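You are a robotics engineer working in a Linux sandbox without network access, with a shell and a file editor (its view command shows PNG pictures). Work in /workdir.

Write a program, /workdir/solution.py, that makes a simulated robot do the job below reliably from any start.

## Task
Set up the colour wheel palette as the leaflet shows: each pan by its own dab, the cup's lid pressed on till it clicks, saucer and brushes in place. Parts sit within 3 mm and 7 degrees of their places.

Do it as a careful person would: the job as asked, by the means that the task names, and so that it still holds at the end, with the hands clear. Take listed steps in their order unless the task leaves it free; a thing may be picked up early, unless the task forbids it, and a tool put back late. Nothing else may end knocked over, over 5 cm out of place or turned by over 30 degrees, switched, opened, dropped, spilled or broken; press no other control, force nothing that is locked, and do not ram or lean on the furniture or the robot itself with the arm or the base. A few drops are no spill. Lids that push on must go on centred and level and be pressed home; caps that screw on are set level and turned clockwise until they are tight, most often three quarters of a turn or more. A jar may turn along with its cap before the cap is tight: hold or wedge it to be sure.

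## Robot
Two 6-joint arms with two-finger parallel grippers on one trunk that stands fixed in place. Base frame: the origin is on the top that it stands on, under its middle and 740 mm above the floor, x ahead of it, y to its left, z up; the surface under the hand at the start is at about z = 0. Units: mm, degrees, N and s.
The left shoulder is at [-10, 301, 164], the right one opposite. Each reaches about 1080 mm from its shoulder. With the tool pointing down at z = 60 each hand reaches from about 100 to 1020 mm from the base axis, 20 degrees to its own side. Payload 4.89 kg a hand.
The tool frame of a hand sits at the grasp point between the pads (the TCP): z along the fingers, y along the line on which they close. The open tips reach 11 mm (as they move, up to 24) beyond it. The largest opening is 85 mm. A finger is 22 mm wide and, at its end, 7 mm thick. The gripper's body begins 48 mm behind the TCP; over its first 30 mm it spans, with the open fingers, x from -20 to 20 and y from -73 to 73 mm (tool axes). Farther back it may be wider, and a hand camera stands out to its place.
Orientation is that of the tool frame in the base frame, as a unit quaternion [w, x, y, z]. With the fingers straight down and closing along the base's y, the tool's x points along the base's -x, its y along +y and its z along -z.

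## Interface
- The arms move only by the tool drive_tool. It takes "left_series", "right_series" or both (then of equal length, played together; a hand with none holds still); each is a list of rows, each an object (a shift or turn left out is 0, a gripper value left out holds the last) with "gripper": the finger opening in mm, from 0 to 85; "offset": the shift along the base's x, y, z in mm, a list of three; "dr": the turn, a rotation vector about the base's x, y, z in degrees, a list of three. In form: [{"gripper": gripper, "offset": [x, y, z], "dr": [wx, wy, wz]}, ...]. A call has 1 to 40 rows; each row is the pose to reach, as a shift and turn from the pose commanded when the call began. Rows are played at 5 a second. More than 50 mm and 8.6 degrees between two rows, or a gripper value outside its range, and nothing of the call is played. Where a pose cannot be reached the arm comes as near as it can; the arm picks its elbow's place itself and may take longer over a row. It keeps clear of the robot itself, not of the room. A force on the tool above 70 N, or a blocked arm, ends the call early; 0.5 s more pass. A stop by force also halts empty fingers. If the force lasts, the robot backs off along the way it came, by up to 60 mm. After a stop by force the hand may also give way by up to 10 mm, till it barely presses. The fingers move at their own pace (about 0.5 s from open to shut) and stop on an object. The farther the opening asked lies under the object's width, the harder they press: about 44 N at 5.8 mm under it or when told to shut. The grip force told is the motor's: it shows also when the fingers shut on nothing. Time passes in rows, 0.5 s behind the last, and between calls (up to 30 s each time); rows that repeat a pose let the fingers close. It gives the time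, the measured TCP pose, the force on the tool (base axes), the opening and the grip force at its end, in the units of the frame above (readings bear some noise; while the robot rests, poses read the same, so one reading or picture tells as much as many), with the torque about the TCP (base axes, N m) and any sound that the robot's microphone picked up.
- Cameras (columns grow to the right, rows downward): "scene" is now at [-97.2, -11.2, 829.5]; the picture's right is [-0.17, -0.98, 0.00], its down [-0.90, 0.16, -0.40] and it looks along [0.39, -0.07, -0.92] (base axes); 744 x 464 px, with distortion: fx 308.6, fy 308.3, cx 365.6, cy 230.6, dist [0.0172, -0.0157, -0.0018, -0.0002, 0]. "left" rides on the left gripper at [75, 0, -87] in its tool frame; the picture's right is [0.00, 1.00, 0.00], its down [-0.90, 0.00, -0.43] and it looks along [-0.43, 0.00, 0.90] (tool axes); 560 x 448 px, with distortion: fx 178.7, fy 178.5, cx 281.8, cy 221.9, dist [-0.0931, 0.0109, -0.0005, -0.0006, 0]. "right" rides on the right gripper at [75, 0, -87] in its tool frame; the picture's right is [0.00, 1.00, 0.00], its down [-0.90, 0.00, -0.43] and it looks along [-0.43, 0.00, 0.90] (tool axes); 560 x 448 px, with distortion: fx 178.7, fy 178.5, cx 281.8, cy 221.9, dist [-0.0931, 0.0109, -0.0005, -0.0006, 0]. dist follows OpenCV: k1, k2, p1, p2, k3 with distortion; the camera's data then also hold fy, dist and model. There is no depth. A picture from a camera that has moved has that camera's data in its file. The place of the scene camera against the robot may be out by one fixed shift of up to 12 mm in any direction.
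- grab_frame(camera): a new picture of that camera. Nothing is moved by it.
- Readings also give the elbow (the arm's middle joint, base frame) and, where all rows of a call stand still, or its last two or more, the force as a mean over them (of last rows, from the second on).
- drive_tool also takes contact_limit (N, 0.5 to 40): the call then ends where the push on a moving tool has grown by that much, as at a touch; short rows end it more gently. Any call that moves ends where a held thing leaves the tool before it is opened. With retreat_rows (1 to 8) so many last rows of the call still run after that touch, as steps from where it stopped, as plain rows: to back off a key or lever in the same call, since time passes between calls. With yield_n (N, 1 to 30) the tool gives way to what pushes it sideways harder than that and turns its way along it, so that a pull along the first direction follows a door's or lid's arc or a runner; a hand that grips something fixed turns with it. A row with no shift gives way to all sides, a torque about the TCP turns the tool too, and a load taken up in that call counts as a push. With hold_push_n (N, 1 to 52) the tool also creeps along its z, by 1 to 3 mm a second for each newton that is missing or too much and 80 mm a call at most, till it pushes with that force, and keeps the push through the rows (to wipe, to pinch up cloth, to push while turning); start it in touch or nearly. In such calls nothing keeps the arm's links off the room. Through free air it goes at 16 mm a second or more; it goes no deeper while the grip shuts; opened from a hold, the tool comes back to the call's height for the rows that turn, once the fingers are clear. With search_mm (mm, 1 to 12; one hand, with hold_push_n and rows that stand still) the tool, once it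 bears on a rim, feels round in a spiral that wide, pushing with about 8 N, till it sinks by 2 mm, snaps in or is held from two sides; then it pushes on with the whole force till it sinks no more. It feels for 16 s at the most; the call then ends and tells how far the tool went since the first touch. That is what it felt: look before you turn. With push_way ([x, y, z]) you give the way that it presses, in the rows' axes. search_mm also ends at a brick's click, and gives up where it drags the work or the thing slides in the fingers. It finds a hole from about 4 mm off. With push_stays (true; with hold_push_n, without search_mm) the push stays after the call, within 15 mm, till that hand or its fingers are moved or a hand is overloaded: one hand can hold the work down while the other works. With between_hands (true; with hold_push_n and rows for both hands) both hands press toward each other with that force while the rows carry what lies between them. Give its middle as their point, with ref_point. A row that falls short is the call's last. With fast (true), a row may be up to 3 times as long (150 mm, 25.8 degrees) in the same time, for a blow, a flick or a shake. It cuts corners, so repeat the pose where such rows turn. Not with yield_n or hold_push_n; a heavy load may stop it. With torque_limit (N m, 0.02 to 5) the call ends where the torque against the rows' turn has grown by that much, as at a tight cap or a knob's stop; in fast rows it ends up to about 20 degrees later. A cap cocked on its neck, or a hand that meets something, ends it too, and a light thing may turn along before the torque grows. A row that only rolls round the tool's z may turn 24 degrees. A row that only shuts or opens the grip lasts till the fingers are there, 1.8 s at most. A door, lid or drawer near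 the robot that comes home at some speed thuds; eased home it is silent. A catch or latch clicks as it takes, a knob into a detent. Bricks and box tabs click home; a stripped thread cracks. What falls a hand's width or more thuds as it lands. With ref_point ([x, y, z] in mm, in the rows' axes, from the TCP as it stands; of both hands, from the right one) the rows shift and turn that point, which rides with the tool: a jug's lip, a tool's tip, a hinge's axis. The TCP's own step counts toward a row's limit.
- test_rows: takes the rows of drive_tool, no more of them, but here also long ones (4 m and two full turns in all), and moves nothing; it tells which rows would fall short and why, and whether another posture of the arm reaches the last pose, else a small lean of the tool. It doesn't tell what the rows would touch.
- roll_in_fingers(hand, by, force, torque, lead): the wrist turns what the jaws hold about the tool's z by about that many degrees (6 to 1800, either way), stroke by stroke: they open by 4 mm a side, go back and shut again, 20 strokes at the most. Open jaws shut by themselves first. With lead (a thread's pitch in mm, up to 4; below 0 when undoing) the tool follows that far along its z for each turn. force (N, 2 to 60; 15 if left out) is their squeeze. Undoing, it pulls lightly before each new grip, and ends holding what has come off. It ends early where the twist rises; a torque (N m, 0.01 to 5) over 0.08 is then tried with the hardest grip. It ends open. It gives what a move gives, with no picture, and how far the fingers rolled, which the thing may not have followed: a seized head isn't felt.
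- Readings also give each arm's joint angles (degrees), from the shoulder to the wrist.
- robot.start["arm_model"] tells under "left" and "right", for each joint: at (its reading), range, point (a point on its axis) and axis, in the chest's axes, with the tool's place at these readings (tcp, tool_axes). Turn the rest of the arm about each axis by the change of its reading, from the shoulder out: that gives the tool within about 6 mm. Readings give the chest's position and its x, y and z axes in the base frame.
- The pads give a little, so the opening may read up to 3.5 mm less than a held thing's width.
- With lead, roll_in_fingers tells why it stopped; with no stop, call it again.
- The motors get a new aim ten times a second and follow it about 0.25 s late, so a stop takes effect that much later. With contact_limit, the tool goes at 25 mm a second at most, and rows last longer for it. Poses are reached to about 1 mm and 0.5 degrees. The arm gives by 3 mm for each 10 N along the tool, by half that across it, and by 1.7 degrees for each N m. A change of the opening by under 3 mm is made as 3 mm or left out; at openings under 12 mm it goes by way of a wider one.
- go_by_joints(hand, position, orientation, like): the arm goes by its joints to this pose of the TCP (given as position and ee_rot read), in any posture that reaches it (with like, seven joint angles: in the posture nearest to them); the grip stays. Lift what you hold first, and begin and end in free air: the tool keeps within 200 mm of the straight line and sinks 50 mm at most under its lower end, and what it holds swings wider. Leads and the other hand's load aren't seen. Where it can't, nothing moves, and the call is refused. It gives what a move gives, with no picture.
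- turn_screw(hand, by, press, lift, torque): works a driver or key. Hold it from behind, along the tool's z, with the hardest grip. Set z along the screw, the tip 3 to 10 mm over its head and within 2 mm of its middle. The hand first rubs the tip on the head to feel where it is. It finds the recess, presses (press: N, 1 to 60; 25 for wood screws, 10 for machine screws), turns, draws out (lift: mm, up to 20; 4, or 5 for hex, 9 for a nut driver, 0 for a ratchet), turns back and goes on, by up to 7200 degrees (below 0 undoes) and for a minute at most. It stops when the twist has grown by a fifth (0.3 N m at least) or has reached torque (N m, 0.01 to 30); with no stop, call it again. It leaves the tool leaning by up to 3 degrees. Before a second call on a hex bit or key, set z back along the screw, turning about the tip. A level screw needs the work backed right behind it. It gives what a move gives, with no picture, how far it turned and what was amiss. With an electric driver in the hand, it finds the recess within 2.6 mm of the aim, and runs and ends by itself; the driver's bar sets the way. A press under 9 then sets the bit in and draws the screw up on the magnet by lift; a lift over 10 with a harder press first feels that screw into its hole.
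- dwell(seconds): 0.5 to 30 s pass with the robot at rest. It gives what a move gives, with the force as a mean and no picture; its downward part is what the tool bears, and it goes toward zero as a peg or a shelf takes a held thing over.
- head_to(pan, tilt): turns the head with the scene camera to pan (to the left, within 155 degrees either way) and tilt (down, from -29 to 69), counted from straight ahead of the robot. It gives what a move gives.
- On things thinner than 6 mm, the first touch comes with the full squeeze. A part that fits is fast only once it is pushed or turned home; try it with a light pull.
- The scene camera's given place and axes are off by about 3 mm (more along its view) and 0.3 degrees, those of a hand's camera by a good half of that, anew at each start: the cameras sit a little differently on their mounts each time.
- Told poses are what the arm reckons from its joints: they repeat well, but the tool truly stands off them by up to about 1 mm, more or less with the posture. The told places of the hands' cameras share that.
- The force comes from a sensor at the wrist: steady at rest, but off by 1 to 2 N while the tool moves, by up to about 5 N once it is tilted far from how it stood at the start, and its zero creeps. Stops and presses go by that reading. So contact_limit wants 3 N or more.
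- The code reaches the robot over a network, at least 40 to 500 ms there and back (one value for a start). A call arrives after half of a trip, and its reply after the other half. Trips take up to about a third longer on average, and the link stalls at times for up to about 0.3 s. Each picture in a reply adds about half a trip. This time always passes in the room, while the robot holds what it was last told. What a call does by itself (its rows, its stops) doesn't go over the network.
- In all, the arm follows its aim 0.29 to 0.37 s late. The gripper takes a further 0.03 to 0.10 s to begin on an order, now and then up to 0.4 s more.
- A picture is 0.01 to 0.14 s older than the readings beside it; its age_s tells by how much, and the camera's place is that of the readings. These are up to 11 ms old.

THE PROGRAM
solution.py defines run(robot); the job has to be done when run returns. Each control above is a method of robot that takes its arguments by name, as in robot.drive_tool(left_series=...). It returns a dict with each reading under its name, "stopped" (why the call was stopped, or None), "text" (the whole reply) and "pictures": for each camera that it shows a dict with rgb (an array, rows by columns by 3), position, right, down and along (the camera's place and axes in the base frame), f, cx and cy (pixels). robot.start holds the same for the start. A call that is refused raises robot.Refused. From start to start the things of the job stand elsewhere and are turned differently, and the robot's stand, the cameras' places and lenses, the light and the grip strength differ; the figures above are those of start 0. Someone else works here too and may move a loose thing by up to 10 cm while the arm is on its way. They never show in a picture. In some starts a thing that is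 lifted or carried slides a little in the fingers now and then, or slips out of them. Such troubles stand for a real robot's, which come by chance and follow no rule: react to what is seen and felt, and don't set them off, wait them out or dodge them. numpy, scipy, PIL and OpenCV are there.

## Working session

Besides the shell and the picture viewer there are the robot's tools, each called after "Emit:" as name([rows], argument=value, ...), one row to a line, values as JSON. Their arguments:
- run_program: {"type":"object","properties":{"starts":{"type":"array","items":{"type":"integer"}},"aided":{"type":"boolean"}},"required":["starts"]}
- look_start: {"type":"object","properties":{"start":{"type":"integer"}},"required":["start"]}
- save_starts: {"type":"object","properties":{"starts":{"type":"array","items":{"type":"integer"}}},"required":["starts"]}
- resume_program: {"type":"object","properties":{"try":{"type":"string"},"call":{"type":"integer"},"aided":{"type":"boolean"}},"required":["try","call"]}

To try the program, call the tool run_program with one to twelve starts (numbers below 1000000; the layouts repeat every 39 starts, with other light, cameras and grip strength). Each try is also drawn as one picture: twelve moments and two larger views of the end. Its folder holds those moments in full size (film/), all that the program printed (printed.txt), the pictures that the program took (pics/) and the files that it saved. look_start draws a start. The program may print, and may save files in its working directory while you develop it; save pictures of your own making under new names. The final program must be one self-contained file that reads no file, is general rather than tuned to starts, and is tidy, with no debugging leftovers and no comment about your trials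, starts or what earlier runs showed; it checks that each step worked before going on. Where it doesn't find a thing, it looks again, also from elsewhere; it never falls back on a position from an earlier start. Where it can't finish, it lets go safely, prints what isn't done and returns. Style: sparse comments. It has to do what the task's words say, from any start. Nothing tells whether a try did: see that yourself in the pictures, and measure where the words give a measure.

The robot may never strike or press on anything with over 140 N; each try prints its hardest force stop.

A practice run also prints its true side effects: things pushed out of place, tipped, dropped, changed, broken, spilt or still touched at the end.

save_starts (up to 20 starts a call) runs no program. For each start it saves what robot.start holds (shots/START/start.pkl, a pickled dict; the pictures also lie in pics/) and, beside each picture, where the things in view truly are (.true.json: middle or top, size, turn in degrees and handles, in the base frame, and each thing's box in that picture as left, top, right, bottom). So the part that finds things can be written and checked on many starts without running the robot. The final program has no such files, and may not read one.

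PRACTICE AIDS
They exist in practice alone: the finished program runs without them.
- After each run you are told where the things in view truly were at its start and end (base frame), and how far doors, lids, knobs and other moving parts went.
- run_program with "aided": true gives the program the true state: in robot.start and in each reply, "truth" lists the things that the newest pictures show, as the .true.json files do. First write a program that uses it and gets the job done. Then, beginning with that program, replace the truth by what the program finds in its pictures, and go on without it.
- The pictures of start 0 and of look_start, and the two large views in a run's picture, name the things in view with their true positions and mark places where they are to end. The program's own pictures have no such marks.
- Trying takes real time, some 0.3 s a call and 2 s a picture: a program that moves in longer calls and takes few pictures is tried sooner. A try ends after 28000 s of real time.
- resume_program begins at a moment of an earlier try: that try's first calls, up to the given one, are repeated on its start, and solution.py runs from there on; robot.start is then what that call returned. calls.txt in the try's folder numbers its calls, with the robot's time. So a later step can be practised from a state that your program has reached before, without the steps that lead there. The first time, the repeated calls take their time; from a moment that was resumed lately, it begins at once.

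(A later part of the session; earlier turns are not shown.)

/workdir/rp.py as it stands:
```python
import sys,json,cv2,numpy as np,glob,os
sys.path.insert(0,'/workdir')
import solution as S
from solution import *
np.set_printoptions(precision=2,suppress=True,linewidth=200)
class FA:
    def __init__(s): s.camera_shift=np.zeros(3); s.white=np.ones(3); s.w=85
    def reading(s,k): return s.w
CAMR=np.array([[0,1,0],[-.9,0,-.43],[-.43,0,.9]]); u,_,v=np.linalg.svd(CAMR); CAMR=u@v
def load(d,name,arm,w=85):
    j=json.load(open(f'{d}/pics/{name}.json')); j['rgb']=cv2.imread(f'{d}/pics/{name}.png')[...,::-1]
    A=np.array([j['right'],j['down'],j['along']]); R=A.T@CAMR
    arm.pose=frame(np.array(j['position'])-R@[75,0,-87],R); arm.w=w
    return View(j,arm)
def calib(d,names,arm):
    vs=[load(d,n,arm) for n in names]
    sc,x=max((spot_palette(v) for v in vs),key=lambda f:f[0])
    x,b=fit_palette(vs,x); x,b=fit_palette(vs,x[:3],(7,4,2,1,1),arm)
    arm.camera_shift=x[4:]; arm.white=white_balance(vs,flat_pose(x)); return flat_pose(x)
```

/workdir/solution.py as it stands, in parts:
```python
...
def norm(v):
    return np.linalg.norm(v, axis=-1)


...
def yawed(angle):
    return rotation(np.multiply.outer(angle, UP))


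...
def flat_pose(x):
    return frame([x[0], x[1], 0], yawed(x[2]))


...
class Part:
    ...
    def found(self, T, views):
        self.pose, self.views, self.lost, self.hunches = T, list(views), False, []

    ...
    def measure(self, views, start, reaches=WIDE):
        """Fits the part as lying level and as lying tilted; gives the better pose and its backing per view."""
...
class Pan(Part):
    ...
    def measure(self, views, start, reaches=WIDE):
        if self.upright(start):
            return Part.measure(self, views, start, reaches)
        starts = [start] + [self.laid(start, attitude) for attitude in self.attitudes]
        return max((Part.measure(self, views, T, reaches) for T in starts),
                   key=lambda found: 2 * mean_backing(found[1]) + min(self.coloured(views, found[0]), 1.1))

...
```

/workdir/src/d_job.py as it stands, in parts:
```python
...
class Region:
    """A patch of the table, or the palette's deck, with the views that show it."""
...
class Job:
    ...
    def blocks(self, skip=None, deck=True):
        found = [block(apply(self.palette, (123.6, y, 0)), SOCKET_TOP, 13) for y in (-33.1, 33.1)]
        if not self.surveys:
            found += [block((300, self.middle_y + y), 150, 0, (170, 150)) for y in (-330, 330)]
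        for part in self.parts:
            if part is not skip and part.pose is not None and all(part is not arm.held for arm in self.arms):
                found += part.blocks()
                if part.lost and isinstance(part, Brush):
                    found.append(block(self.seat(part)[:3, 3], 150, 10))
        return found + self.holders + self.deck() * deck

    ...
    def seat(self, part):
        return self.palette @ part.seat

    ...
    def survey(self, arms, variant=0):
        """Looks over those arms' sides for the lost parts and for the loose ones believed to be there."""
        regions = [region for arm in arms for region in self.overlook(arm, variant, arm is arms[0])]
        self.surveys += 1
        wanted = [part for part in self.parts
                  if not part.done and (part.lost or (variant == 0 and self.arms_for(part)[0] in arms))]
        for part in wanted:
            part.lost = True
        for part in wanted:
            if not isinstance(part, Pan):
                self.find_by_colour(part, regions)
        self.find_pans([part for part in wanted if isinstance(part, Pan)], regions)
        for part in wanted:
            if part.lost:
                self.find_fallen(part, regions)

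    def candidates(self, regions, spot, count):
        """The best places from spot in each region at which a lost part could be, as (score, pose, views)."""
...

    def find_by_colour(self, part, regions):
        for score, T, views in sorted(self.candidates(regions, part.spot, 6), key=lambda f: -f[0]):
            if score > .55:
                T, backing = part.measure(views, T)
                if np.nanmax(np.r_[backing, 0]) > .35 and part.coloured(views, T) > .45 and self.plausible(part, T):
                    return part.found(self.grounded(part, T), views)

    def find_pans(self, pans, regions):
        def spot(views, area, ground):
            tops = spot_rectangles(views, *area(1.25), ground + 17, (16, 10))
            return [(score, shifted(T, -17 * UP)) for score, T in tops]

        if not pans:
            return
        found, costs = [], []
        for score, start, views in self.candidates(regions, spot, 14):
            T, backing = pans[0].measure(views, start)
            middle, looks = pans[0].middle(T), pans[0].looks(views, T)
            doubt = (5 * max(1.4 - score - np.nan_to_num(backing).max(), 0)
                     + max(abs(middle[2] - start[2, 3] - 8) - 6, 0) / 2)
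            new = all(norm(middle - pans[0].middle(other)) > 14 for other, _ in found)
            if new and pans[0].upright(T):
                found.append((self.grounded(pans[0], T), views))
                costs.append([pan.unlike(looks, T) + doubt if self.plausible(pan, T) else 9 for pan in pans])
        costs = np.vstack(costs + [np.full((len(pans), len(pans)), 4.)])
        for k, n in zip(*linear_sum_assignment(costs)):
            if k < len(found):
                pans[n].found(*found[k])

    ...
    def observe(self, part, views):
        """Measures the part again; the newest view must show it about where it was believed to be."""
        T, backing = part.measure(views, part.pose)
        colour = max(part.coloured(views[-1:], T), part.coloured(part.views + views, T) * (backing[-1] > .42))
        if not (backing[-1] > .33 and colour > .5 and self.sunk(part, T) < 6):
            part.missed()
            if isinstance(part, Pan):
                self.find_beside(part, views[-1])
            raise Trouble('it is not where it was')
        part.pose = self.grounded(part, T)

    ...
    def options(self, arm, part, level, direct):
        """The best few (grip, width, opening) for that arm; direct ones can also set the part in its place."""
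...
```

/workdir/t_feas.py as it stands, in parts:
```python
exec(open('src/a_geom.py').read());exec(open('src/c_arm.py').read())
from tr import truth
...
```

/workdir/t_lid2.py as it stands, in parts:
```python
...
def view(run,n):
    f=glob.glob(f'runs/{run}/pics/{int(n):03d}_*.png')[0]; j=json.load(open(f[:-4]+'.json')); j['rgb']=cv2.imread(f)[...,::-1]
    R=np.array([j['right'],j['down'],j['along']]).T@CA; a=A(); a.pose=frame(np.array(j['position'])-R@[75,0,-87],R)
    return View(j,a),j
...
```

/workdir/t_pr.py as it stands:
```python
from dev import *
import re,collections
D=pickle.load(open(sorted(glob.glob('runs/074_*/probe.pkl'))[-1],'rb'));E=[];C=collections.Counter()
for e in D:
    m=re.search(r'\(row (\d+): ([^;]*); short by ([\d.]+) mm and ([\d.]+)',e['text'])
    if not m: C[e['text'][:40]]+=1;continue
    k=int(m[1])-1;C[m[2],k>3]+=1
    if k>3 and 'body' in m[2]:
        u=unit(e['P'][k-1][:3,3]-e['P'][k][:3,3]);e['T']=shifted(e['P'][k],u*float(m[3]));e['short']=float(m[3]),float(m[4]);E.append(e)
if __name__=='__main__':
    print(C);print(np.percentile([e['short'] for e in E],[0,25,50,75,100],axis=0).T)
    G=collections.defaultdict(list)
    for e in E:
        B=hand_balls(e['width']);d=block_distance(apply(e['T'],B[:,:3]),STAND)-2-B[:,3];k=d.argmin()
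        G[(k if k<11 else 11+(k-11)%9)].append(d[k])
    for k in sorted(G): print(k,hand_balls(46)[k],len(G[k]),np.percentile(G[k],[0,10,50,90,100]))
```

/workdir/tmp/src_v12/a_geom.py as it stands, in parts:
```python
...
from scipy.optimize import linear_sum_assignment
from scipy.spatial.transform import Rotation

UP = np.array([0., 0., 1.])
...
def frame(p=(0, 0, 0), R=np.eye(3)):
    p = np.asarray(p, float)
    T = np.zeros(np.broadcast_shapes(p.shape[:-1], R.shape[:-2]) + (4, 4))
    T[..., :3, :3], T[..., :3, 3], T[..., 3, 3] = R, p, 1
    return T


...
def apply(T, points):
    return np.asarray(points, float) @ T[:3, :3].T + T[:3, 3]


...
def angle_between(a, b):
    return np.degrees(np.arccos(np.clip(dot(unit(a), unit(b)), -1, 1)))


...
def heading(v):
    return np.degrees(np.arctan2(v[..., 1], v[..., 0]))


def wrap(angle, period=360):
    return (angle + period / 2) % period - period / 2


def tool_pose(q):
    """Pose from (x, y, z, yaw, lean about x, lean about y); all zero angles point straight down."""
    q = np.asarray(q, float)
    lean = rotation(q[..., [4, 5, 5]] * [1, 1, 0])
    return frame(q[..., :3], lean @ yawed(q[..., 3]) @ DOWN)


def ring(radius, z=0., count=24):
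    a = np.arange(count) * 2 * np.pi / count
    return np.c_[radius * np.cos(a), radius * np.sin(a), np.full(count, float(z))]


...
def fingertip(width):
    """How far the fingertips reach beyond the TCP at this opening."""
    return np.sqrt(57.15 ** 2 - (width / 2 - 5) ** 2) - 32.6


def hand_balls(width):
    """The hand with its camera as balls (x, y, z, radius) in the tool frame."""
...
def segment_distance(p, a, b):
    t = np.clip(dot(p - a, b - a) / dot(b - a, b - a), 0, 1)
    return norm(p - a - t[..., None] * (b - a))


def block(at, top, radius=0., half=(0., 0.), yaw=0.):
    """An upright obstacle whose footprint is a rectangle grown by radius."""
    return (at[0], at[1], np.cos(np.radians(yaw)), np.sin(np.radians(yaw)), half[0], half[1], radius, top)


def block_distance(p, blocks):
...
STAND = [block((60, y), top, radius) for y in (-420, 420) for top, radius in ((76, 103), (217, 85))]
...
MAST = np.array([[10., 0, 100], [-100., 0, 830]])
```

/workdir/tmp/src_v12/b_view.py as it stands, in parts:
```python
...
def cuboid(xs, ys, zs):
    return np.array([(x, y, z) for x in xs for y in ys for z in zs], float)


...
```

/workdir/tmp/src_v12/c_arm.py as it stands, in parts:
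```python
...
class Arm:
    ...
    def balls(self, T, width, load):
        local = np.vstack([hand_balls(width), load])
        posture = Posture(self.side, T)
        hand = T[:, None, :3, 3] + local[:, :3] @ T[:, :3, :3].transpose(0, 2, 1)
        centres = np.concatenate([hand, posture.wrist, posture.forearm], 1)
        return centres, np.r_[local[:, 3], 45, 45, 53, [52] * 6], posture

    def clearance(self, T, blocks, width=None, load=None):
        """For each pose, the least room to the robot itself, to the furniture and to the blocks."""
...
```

View /workdir/tmp/m.png

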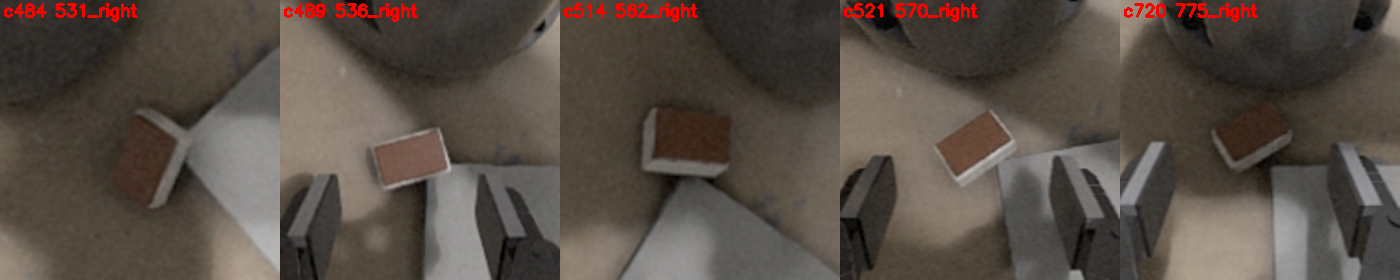

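```bash
cd /workdir && cat > t_pr2.py <<'E'
from t_pr import *
def sc(x,y,c,t):
    im=np.full((380,460,3),255,np.uint8);n=lambda v:(v-v.min())/(np.ptp(v)+1e-9)
    col=cv2.applyColorMap((n(c)*255).astype(np.uint8)[None],cv2.COLORMAP_JET)[0]
    for a,b,k in zip(n(x),n(y),col): cv2.circle(im,(int(20+a*420),int(360-b*330)),3,k.tolist(),-1)
    cv2.putText(im,f'{t} x[{x.min():.0f},{x.max():.0f}] y[{y.min():.0f},{y.max():.0f}] c[{c.min():.0f},{c.max():.0f}]',(4,16),0,.5,(0,0,0));cv2.rectangle(im,(0,0),(459,379),(0,0,0));return im
R=[];arm=Arm.__new__(Arm)
for e in E:
    B=hand_balls(e['width']);p=apply(e['T'],B[:,:3]);d=block_distance(p,STAND)-2-B[:,3]
    fin=B[:,3]<5;k=np.where(fin,d,99).argmin();q=p[k]-[60,420*e['side'],0]
    arm.side=e['side'];c,r,po=arm.balls(e['T'][None],e['width'],np.zeros((0,4)))
    own=min((segment_distance(c[:,:-6],a[:,None],b[:,None])-r[:-6]-s).min() for a,b,s in po.bars)-2
    e['other']=min(d[~fin&(B[:,3]!=11)&(B[:,3]!=17)].min(),own,po.room[0])
    R.append((q[0],q[1]*e['side'],q[2],d[fin].min(),e['other'],e['lean'],e['yaw']-e['az'],e['side'],e['width'],e['az']*e['side']))
R=np.array(R);S=R[R[:,4]>12]
if __name__=='__main__':
  print(len(R),len(S))
  ims=[sc(R[:,4],R[:,3],R[:,5],'other/fin/lean'),sc(S[:,0],S[:,1],S[:,5],'xy/lean'),sc(S[:,9],S[:,3],S[:,5],'az/fin/lean'),sc(S[:,5],S[:,3],abs(S[:,6]),'lean/fin/rel'),sc(S[:,6],S[:,3],S[:,8],'rel/fin/w'),sc(S[:,2],S[:,3],S[:,7],'z/fin/side')]
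  cv2.imwrite('tmp/m.png',np.vstack([np.hstack(ims[:3]),np.hstack(ims[3:])]))
E
python3 t_pr2.py
```

```text
254 123
```

View /workdir/tmp/m.png

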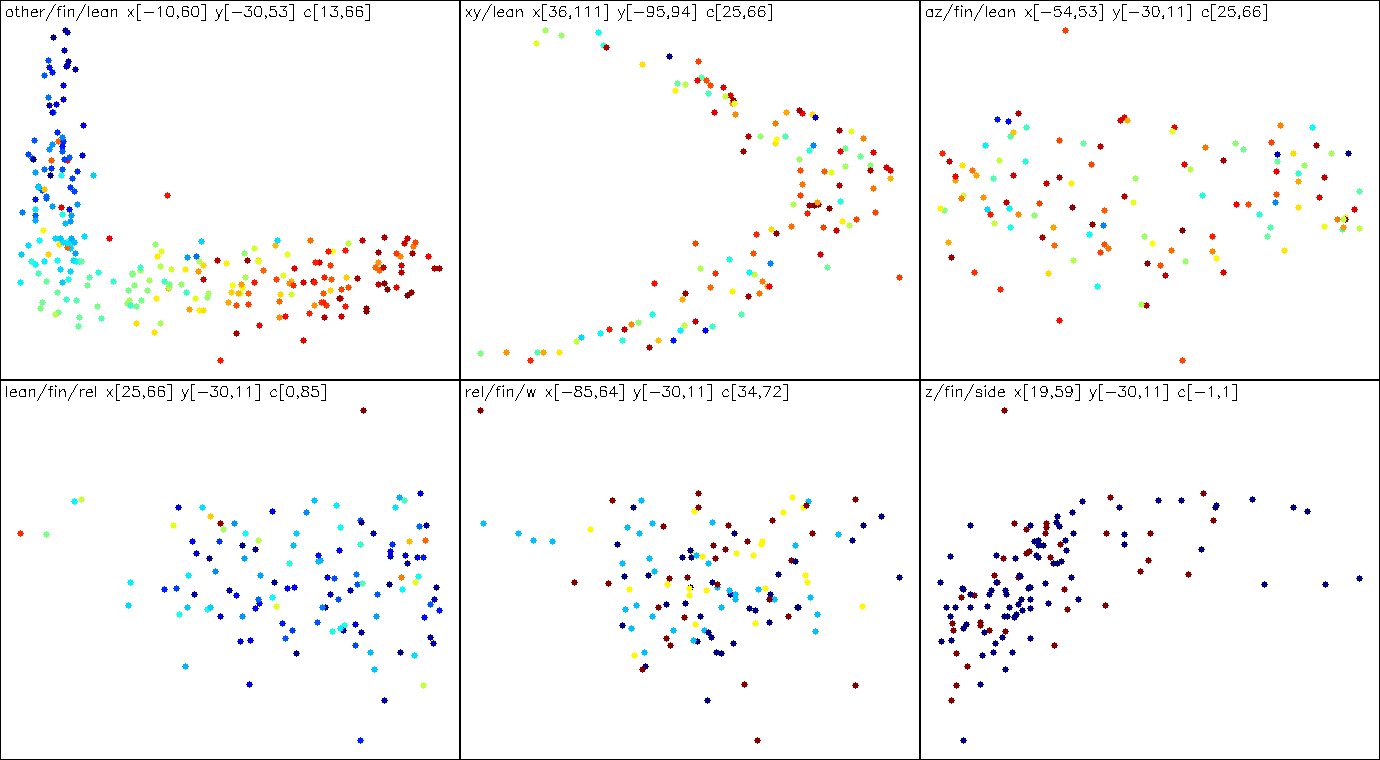

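```bash
cd /workdir && cat > t_pr3.py <<'E'
from t_pr2 import *
from scipy.optimize import least_squares
F=[e for e in E if e['other']>8]
def pts(e,kind):
    w=e['width'];tip=fingertip(w)
    if kind=='balls':
        B=hand_balls(w);B=B[11:];p=apply(e['T'],B[:,:3]);r=B[:,3]
    else:
        P=cuboid((-11,0,11),[s*(w/2+a) for s in (-1,1) for a in (0,7)],tip-np.array([0,10,20,37.]));p=apply(e['T'],P);r=np.zeros(len(p))
    q=(p-[60,420*e['side'],0])*[1,e['side'],1];return q,r
models={'round cyl':(lambda q,x:np.hypot(np.maximum(np.hypot(q[:,0]-x[3],q[:,1]-x[4])-x[0],0),np.maximum(x[1]-q[:,2],0))-x[2],[50,50,50,0,0]),
 'cone':(lambda q,x:np.hypot(q[:,0]-x[3],q[:,1]-x[4])-x[0]+x[2]*np.maximum(x[1]-q[:,2],0),[103,33,1,0,0])}
for kind in ('balls','box'):
  Q=[pts(e,kind) for e in F]
  for n,(f,x0) in models.items():
    res=lambda x:np.array([(f(q,x)-r).min() for q,r in Q])
    s=least_squares(res,x0,loss='soft_l1');r=res(s.x);print(kind,n,s.x,np.percentile(r,[0,5,25,50,75,95,100]))
    if kind=='box' and n=='round cyl':
        az=np.array([heading(q[(f(q,s.x)).argmin()]) for q,_ in Q]);sd=np.array([e['side'] for e in F]);g=lambda k:np.array([e[k] for e in F],float)
        cv2.imwrite('tmp/m.png',np.hstack([sc(az,r,sd*1.,'az/res/side'),sc(g('lean'),r,g('width'),'lean/res/w'),sc(g('yaw')-g('az'),r,g('width'),'rel/res/w')]))
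E
python3 t_pr3.py
```

```text
balls round cyl [110.18  26.39  -4.21  -3.71  -0.49] [-7.19 -2.71  0.01  0.01  0.01  1.36  3.31]
balls cone [105.16  29.89   2.07  -5.51  -0.17] [-12.98  -7.77  -2.53  -0.01   2.33   5.3    7.42]
box round cyl [126.2   27.6    0.     6.86 -21.34] [-0. -0. -0. -0. -0. -0. -0.]
box cone [106.08  33.71   1.83  -4.79  -1.  ] [-11.55  -7.88  -2.17  -0.16   2.22   4.47  16.75]
```

View /workdir/tmp/m.png

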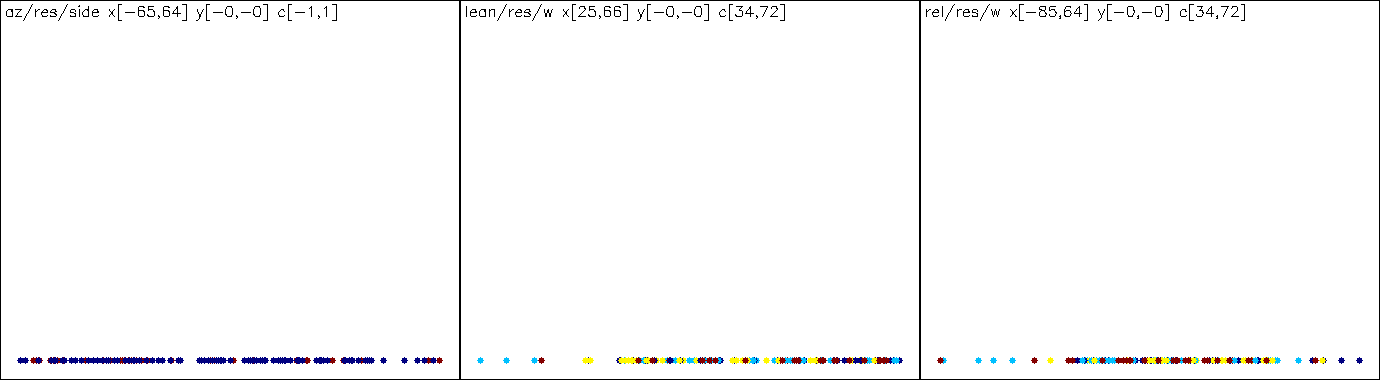

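```bash
cd /workdir && cat > t_pr4.py <<'E'
from t_pr2 import *
from scipy.optimize import least_squares
F=[e for e in E if e['other']>8]
def sd(u,v): return np.hypot(np.maximum(u,0),np.maximum(v,0))+np.minimum(np.maximum(u,v),0)
def Q(e,x=None):
    w=e['width'] if x is None or not x else x
    B=hand_balls(w)[11:];p=apply(e['T'],B[:,:3]);return (p-[60,420*e['side'],0])*[1,e['side'],1],B[:,3]
g=lambda k:np.array([e[k] for e in F],float)
for w in (0,20,34,46,58,72,85):
  P=[Q(e,w) for e in F];q=np.array([p[0] for p in P]);r=P[0][1]
  for name,f,x0 in (('cyl',lambda x:sd(np.hypot(q[...,0]-x[3],q[...,1])-x[0],x[1]-q[...,2])-x[2],[85,50,15,0]),
                  ('box',lambda x:sd(sd(abs(q[...,0])-x[0],abs(q[...,1])-x[3]),x[1]-q[...,2])-x[2],[70,50,20,70])):
    def res(x): return (f(x)-r).min(1)
    s=least_squares(res,x0,loss='soft_l1');R=res(s.x);print(w,name,s.x,np.percentile(R,[0,5,25,50,75,95,100]))
    if w==0 and name=='cyl':
        k=(f(s.x)-r).argmin(1);qq=q[np.arange(len(q)),k];print(np.bincount(k%9))
        cv2.imwrite('tmp/m.png',np.hstack([sc(heading(qq),R,g('side'),'az/res/side'),sc(g('lean'),R,g('width'),'lean/res/w'),sc(g('yaw')-g('az'),R,g('width'),'rel/res/w')]))
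E
python3 t_pr4.py
```

```text
0 cyl [109.17  29.12  -3.95  -4.38] [-7.16 -5.67 -1.75 -0.02  1.37  3.15  4.66]
[ 1  0  0  0 67 57  9  3]
0 box [-46.23 112.38 167.9  -26.8 ] [-12.18  -6.62  -2.56   0.08   1.92   5.45   6.17]
20 cyl [77.53 63.24 37.91 -1.92] [-16.18  -8.44  -2.79   0.12   2.26   6.89  10.48]
20 box [-24.66 138.55 163.54 -15.93] [-19.84  -9.14  -2.99   0.07   2.36   7.97  12.54]
34 cyl [153.34 -23.62 -56.11   4.17] [-11.02  -5.84  -2.22  -0.13   2.33   4.63  15.94]
34 box [ 719.42 -594.32 -626.25  688.55] [-14.14  -8.21  -3.39   0.05   3.41  11.15  14.08]
46 cyl [123.9    8.92 -22.84  -2.1 ] [-12.95  -5.03  -1.64   0.1    1.44   5.03  11.92]
46 box [-56.08 132.41 187.58 -33.3 ] [-14.46  -9.03  -3.12   0.09   2.46   5.27   8.42]
58 cyl [1048.93 -909.43 -942.25   -7.86] [-10.66  -5.77  -1.71  -0.01   1.8    4.6    6.65]
58 box [-25.46  86.36 136.15 -15.59] [-16.54  -9.12  -2.76   0.02   2.55   6.25   8.09]
72 cyl [117.99  24.28  -9.76  -6.83] [-14.56  -8.27  -2.6   -0.03   1.71   4.66   7.35]
72 box [125.04  12.15 -26.71 114.29] [-34.89 -16.63  -5.18   0.11   3.52   6.62   8.56]
85 cyl [205.72 -57.4  -93.58  -7.09] [-21.02  -9.64  -2.96   0.06   2.24   5.89   9.66]
85 box [-82.23 107.12 211.31 -58.87] [-22.95 -10.35  -4.59   0.22   4.22   7.6   13.11]
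```

View /workdir/tmp/m.png

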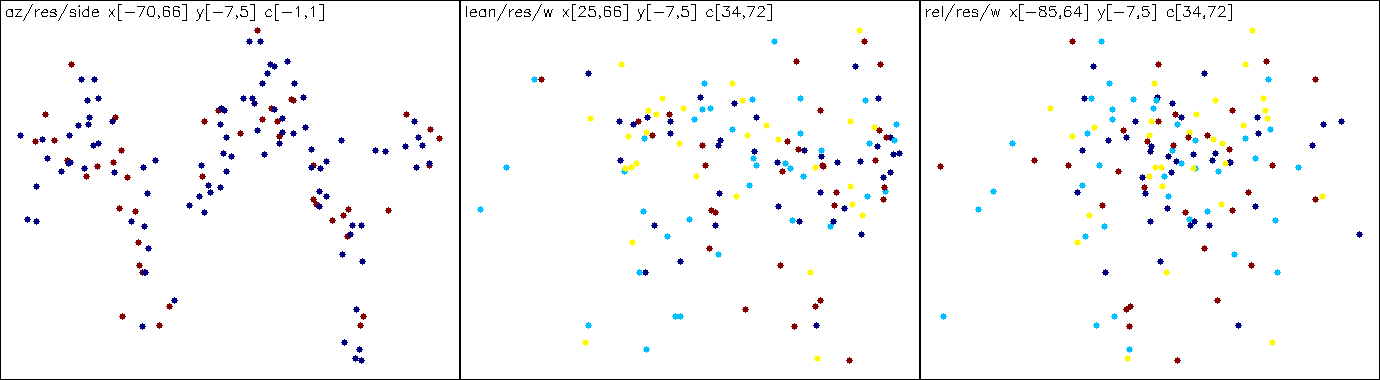

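```bash
cd /workdir && cat > t_pr5.py <<'E'
from t_pr2 import *
from scipy.optimize import least_squares
F=[e for e in E if e['other']>8]
g=lambda k:np.array([e[k] for e in F],float)
def Q(e):
    B=hand_balls(e['width'])[11:];p=apply(e['T'],B[:,:3]);return (p-[60,420*e['side'],0])*[1,e['side'],1],B[:,3]
P=[Q(e) for e in F];q=np.array([p[0] for p in P]);r=P[0][1]
def show(name,f,x0):
    res=lambda x:(f(x)-r).min(1)
    s=least_squares(res,x0,loss='soft_l1');R=res(s.x);print(name,s.x,np.percentile(R,[0,5,25,50,75,95,100]));return s.x,R
def f1(x):
    S=x.reshape(-1,4);return (norm(q[:,:,None]-S[:,:3])-S[:,3]).min(-1)
x,R=show('free',f1,np.array([[*(55*yawed(a)[:2,0]),50,50] for a in (-47,10,65)]).ravel())
S=x.reshape(-1,4);print(S,norm(S[:,:2]),heading(S))
k=(f1(x)-r).argmin(1);qq=q[np.arange(len(q)),k];print(np.bincount(k%9))
cv2.imwrite('tmp/m.png',np.hstack([sc(heading(qq),R,g('side'),'az/res/side'),sc(g('lean'),R,g('width'),'lean/res/w'),sc(g('yaw')-g('az'),R,g('width'),'rel/res/w')]))
def f2(x):
    C=np.array([[*(x[0]*yawed(x[1]+k*x[2])[:2,0]),x[3]] for k in (-2,-1,0,1,2)]);return norm(q[:,:,None]-C).min(-1)-x[4]
show('ring',f2,[55,10,56,50,50])
E
python3 t_pr5.py; grep -n "STAND" solution.py
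```

```text
free [ 35.94 -47.52  59.33  50.21  51.82   9.36  62.56  56.39  34.34  57.6   49.21  37.7 ] [-8.58 -4.1  -1.23  0.06  1.18  3.03  3.34]
[[ 35.94 -47.52  59.33  50.21]
 [ 51.82   9.36  62.56  56.39]
 [ 34.34  57.6   49.21  37.7 ]] [59.58 52.66 67.06] [-52.9   10.24  59.19]
[  0   0   0   0 119   7   0  11]
ring [53.58  8.24 60.89 61.76 55.84] [-9.42 -4.08 -1.67  0.13  1.33  2.58  3.96]
150:STAND = [block((60, y), top, radius) for y in (-420, 420) for top, radius in ((76, 103), (217, 85))]
151:STAND += [block((0, 0), 52, 55), block((0, 0), 170, 28)]
978:        fixed = np.minimum(segment_distance(p, *MAST) - 20, block_distance(p, STAND)) - 2
1314:        known = STAND + [b for part in self.parts if not part.lost for b in part.blocks()]
```

```bash
cd /workdir && cp -r src tmp/src_v13 && python3 - <<'E'
def sub(p,a,b):
    s=open(p).read();assert s.count(a)==1,(p,a,s.count(a));open(p,'w').write(s.replace(a,b))
sub('src/a_geom.py','''STAND = [block((60, y), top, radius) for y in (-420, 420) for top, radius in ((76, 103), (217, 85))]
STAND += [block((0, 0), 52, 55), block((0, 0), 170, 28)]
''','''STAND = [block((60, -420), 217, 85), block((60, 420), 217, 85), block((0, 0), 52, 55), block((0, 0), 170, 28)]
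FEET = np.vstack([(ring(54, 62, 6) @ yawed(8).T + [60, 420, 0]) * [1, s, 1] for s in (-1, 1)])  # guard balls
''')
sub('src/c_arm.py','''        fixed = np.minimum(segment_distance(p, *MAST) - 20, block_distance(p, STAND)) - 2
''','''        feet = cdist(p.reshape(-1, 3), FEET).min(1).reshape(p.shape[:2]) - 56
        fixed = np.min([segment_distance(p, *MAST) - 20, block_distance(p, STAND), feet], 0) - 2
''')
sub('src/a_geom.py','from scipy.spatial.transform','from scipy.spatial.distance import cdist\nfrom scipy.spatial.transform')
sub('src/d_job.py','''        T, backing = part.measure(views, part.pose)
        colour = max(''','''        T, backing = part.measure(views, part.pose)
        own = [view for view in views if view.arm is views[-1].arm]
        if len(own) < len(views) and not backing[-1] > .5:  # the two arms reckon their places a little differently
            alone = part.measure(own, T)
            T, backing = alone if alone[1][-1] > .5 else (T, backing)
        colour = max(''')
sub('src/d_job.py','''        for part in wanted:
            if not isinstance(part, Pan):
                self.find_by_colour(part, regions)
''','''        for part in wanted:
            if not isinstance(part, Pan):
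                self.find_by_colour(part, self.candidates(regions, part.spot, 6))
        if self.lid.lost and self.lid in wanted and self.cup.done:
            self.find_on_cup(regions)
''')
sub('src/d_job.py','''    def find_by_colour(self, part, regions):
        for score, T, views in sorted(self.candidates(regions, part.spot, 6), key=lambda f: -f[0]):
''','''    def find_by_colour(self, part, candidates):
        for score, T, views in sorted(candidates, key=lambda f: -f[0]):
''')
sub('src/d_job.py','''    def find_pans(self, pans, regions):
''','''    def find_on_cup(self, regions):
        """Looks for the lid lying loose on the cup's rim."""
        for views in [region.views for region in regions if region.deck]:
            area = Region(views, self.palette[:2, 3], (70, 70), True).area
            score, T = self.lid.spot(views, area, self.lid.seat[2, 3] + 5)[0]
            self.find_by_colour(self.lid, [(score, T, views)])

    def find_pans(self, pans, regions):
''')
sub('src/d_job.py','''        for part in self.parts:
            covered = part is self.cup and self.clicked
''','''        lid_on = self.clicked or (not self.lid.lost and norm((self.lid.pose - self.seat(self.lid))[:3, 3]) < 30)
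        for part in self.parts:
            covered = part is self.cup and lid_on
''')
E
./build.sh; awk 'length>120' solution.py; cat > t_pr6.py <<'E'
from t_pr import *
import importlib.util
sp=importlib.util.spec_from_file_location('old','tmp/solution_v13.py');O=importlib.util.module_from_spec(sp);sp.loader.exec_module(O)
import solution as N
def mk(M):
    class R: start={}
    j=M.Job(R());j.surveys=1;j.middle_y=-27;j.palette=M.flat_pose([299,-38,-95])
    for a in j.arms:
        T=M.tool_pose([370,j.middle_y+a.side*400,220,90*a.side,0,0]);x,y,z,w=Rotation.from_matrix(T[:3,:3]).as_quat()
        j.state[a.name+'_ee_rot']=[w,x,y,z];j.state[a.name+'_position']=T[:3,3]
    return j
if __name__=='__main__':
  for M in (O,N):
    j=mk(M);j.furniture_distance=lambda p:p[...,0]*0+999
    r=[j.arms[int(e['side']<0)].clearance(e['T'],[block((900,0),1,1)],e['width'])[0] for e in E]
    print(M.__name__,np.percentile(r,[0,5,25,50,75,90,95,100]),np.mean(np.array(r)>1.5))
  def best(M,j,x,y,z,yaw):
    p=[q for q in j.parts if q.name=='brown pan'][0];p.found(frame([x,y,z],yawed(yaw)),[]);arm=j.arms[int(y<0)]
    for level,direct in ((0,True),(1,True),(2,False),(1,False),(3,False)):
        o=j.options(arm,p,level,direct)
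        if o:
            g,w,op=o[0];tip=apply(g,UP*fingertip(w-2));sk=abs(wrap(heading(g[:3,1]),90))
            return f'L{level} w{w:.0f} skew{sk:.0f} slant{angle_between(g[:3,2],-UP):.0f} tip{tip.round()}'
    return 'none'
  for a in ((181,-435,4,-72),(172,-433,2,-58),(163,-432,0,-55)):
    print(a,*[best(M,mk(M),*a) for M in (O,N)],sep=' | ')
  for x in (160,170,180):
    for M in (O,N):
      j=mk(M);print(x,M.__name__[:3],[''.join(best(M,j,x,y,0 if x<175 else 5,yaw)[1] for yaw in range(0,180,15)) for y in (-400,-432,-460)])
E
time python3 t_pr6.py
```

```text
old [-29.62 -18.75 -11.79  -7.07  -3.36  -1.49  -0.57   2.34] 0.003937007874015748
solution [-12.25  -7.81  -4.87  -2.72  -1.34  -0.37   0.06   2.34] 0.007874015748031496
(181, -435, 4, -72) | L2 w34 skew16 slant26 tip[ 0.  1. 10.] | L1 w34 skew0 slant32 tip[-0. -6. 11.]
(172, -433, 2, -58) | L3 w34 skew32 slant34 tip[ 0.  0. 11.] | L2 w34 skew16 slant31 tip[ 0.  1. 11.]
(163, -432, 0, -55) | none | L3 w34 skew32 slant36 tip[-0. -0. 11.]
160 old ['oooooooooooo', 'oooooooooooo', 'o3ooooo33ooo']
160 sol ['222223222232', '222322223322', '222212222212']
170 old ['222333222332', '22333oo23322', '223222232222']
170 sol ['211222211222', '122221122222', '122111222111']
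180 old ['212222112222', '222222122222', '122211122211']
180 sol ['111122111121', '112221112221', '112111122111']
real	1m41.076s
user	1m42.657s
sys	0m3.989s
```

```bash
cd /workdir && ls && ls src tmp | head -100 && md5sum solution.py && wc -l solution.py && cat t_l1.py t_l2.py
```

```text
__pycache__
an_reach.py
base.py
build.sh
cam.py
chk.py
crops.py
dev.py
ds.py
e.py
ed.py
endm.py
fit0.py
fit_reach.py
fit_reach2.py
kin0.py
lg.sh
lib.py
mk.sh
mont.py
pics
rp.py
runs
shots
solution.py
src
start0
story.py
t1.py
t2.py
t_222.py
t_7818.py
t_b1.py
t_beside.py
t_bind.py
t_br.py
t_br2.py
t_cal.py
t_cal2.py
t_cal3.py
t_chain.py
t_ck.py
t_ck2.py
t_ck3.py
t_ck4.py
t_ck5.py
t_cock.py
t_col.py
t_col2.py
t_colfit.py
t_colplot.py
t_colstat.py
t_dab.py
t_dab2.py
t_dim.py
t_end.py
t_end2.py
t_f3.py
t_fall.py
t_feas.py
t_feas2.py
t_fit.py
t_fit2.py
t_fit3.py
t_hist.py
t_home.py
t_id.py
t_l1.py
t_l2.py
t_lid.py
t_lid2.py
t_lid3.py
t_lid4.py
t_lid5.py
t_neg.py
t_neg_s.py
t_pal.py
t_pan.py
t_pan2.py
t_pan3.py
t_pan4.py
t_pr.py
t_pr2.py
t_pr3.py
t_pr4.py
t_pr5.py
t_pr6.py
t_rev.py
t_rev2.py
t_round.py
t_s1.py
t_s2.py
t_s3.py
t_s4.py
t_s5.py
t_s6.py
t_s7.py
t_sau.py
t_seat.py
t_show.py
t_show2.py
t_side.py
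t_spot.py
t_st.py
t_swap.py
t_swap2.py
t_when.py
t_zoom.py
tmp
tr.py
v1.py
v2.py
src:
a_geom.py
b_palette.py
b_parts.py
b_view.py
c_arm.py
d_job.py
x_cock.py
x_collect.py
x_dev.py
x_drop.py
x_probe.py

tmp:
a.png
b.png
b_parts_v9.py
bound.pkl
c.png
cal.pkl
ck_neg.pkl
ck_pos.pkl
col.pkl
col2.pkl
crops.png
dab.pkl
dummy.py
e122.png
endm.png
endm65.png
ev_pick.py
ev_sau.py
f3_new.txt
f3_old.txt
lid2.png
m.png
m1.png
m2.png
mk_sau.py
neg.log
neg.pkl
neg_s.pkl
p1.py
p2.py
r137.py
r2.py
r324.py
reach.py
rows.pkl
sau.pkl
sau_rows.pkl
seat.pkl
solution_v1.py
solution_v10.py
solution_v11.py
solution_v12.py
solution_v13.py
solution_v2.py
solution_v3.py
solution_v4.py
solution_v5.py
solution_v6.py
solution_v7.py
solution_v8.py
solution_v9.py
src_v12
src_v13
src_v5
src_v6
src_v7
src_v8
t064.txt
t066.txt
v12
4d04cf77d69784b43cbe6f7bdb3b8f9d  solution.py
1827 solution.py
from rp import *
import warnings; warnings.simplefilter('ignore')
d='runs/072_start46833'
fs=sorted([os.path.basename(f)[:-4] for f in glob.glob(d+'/pics/*.png')],key=lambda f:int(f.split('_')[0]))[3:]
def tool(f):
    j=json.load(open(f'{d}/pics/{f}.json'));R=np.array([j['right'],j['down'],j['along']]).T@CAMR;return frame(np.array(j['position'])-R@[75,0,-87],R)
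A={}
for h in ('left','right'):
    A[h]=FA(); pal=calib(d,[f for f in fs if h in f and abs(tool(f)[2,3]-125)<2][:3],A[h])
j=Job.__new__(Job); j.parts=leaflet_parts(j.on_deck); j.palette=pal; j.cup,j.lid=j.parts[12:14]
if __name__=='__main__':
  for f in fs:
    if 505<int(f.split('_')[0])<582: T=tool(f);print(f,T[:3,3],T[:3,2])
from t_l1 import *
L,R=A['left'],A['right'];p=j.lid
W=[load(d,n+'_left',L,65) for n in ('557','560','563')]
j.palette=flat_pose([325,-150,-88]);print(j.place_palette(W,j.palette_coords()),j.palette_coords(),L.camera_shift,R.camera_shift);seat=j.seat(p)
def sh(t,T,b,V): print(t,p.middle(T)-p.middle(seat),T[:3,2],round(p.tilt(T)),b,[round(p.coloured([v],T),2) for v in V])
for n in (2,3):
    T,b=p.measure(W[:n],seat);sh(f'exam{n}',T,b,W[:n]);j.examine(p,W[:n]);print(p.done,p.lost)
v=load(d,'568_right',R,85)
T,b=p.measure(W+[v],p.pose);sh('obs',T,b,W+[v])
T,b=p.measure([v],p.pose);sh('obs1',T,b,[v])
V=[load(d,n+'_right',R,85) for n in ('568','574','577','580')]
T,b=p.measure(V,seat);sh('right',T,b,V)
j.place_palette(V,j.palette_coords());print(j.palette_coords());seat=j.seat(p)
T,b=p.measure(V,seat);sh('right',T,b,V)
V2=[load(d,n+'_left',L,85) for n in ('591','594','597')]
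j.place_palette(V2,j.palette_coords());print(j.palette_coords());seat=j.seat(p)
T,b=p.measure(V2,seat);sh('left',T,b,V2)
for name,U in (('W',W),('V',V),('all',W+V+V2)):
  for a in range(0,360,60):
    st=seat@frame([0,0,6],rotation(12*yawed(a)[:,0]));T,b=p.measure(U,st);sh(f'{name} {a}',T,b,[])
```

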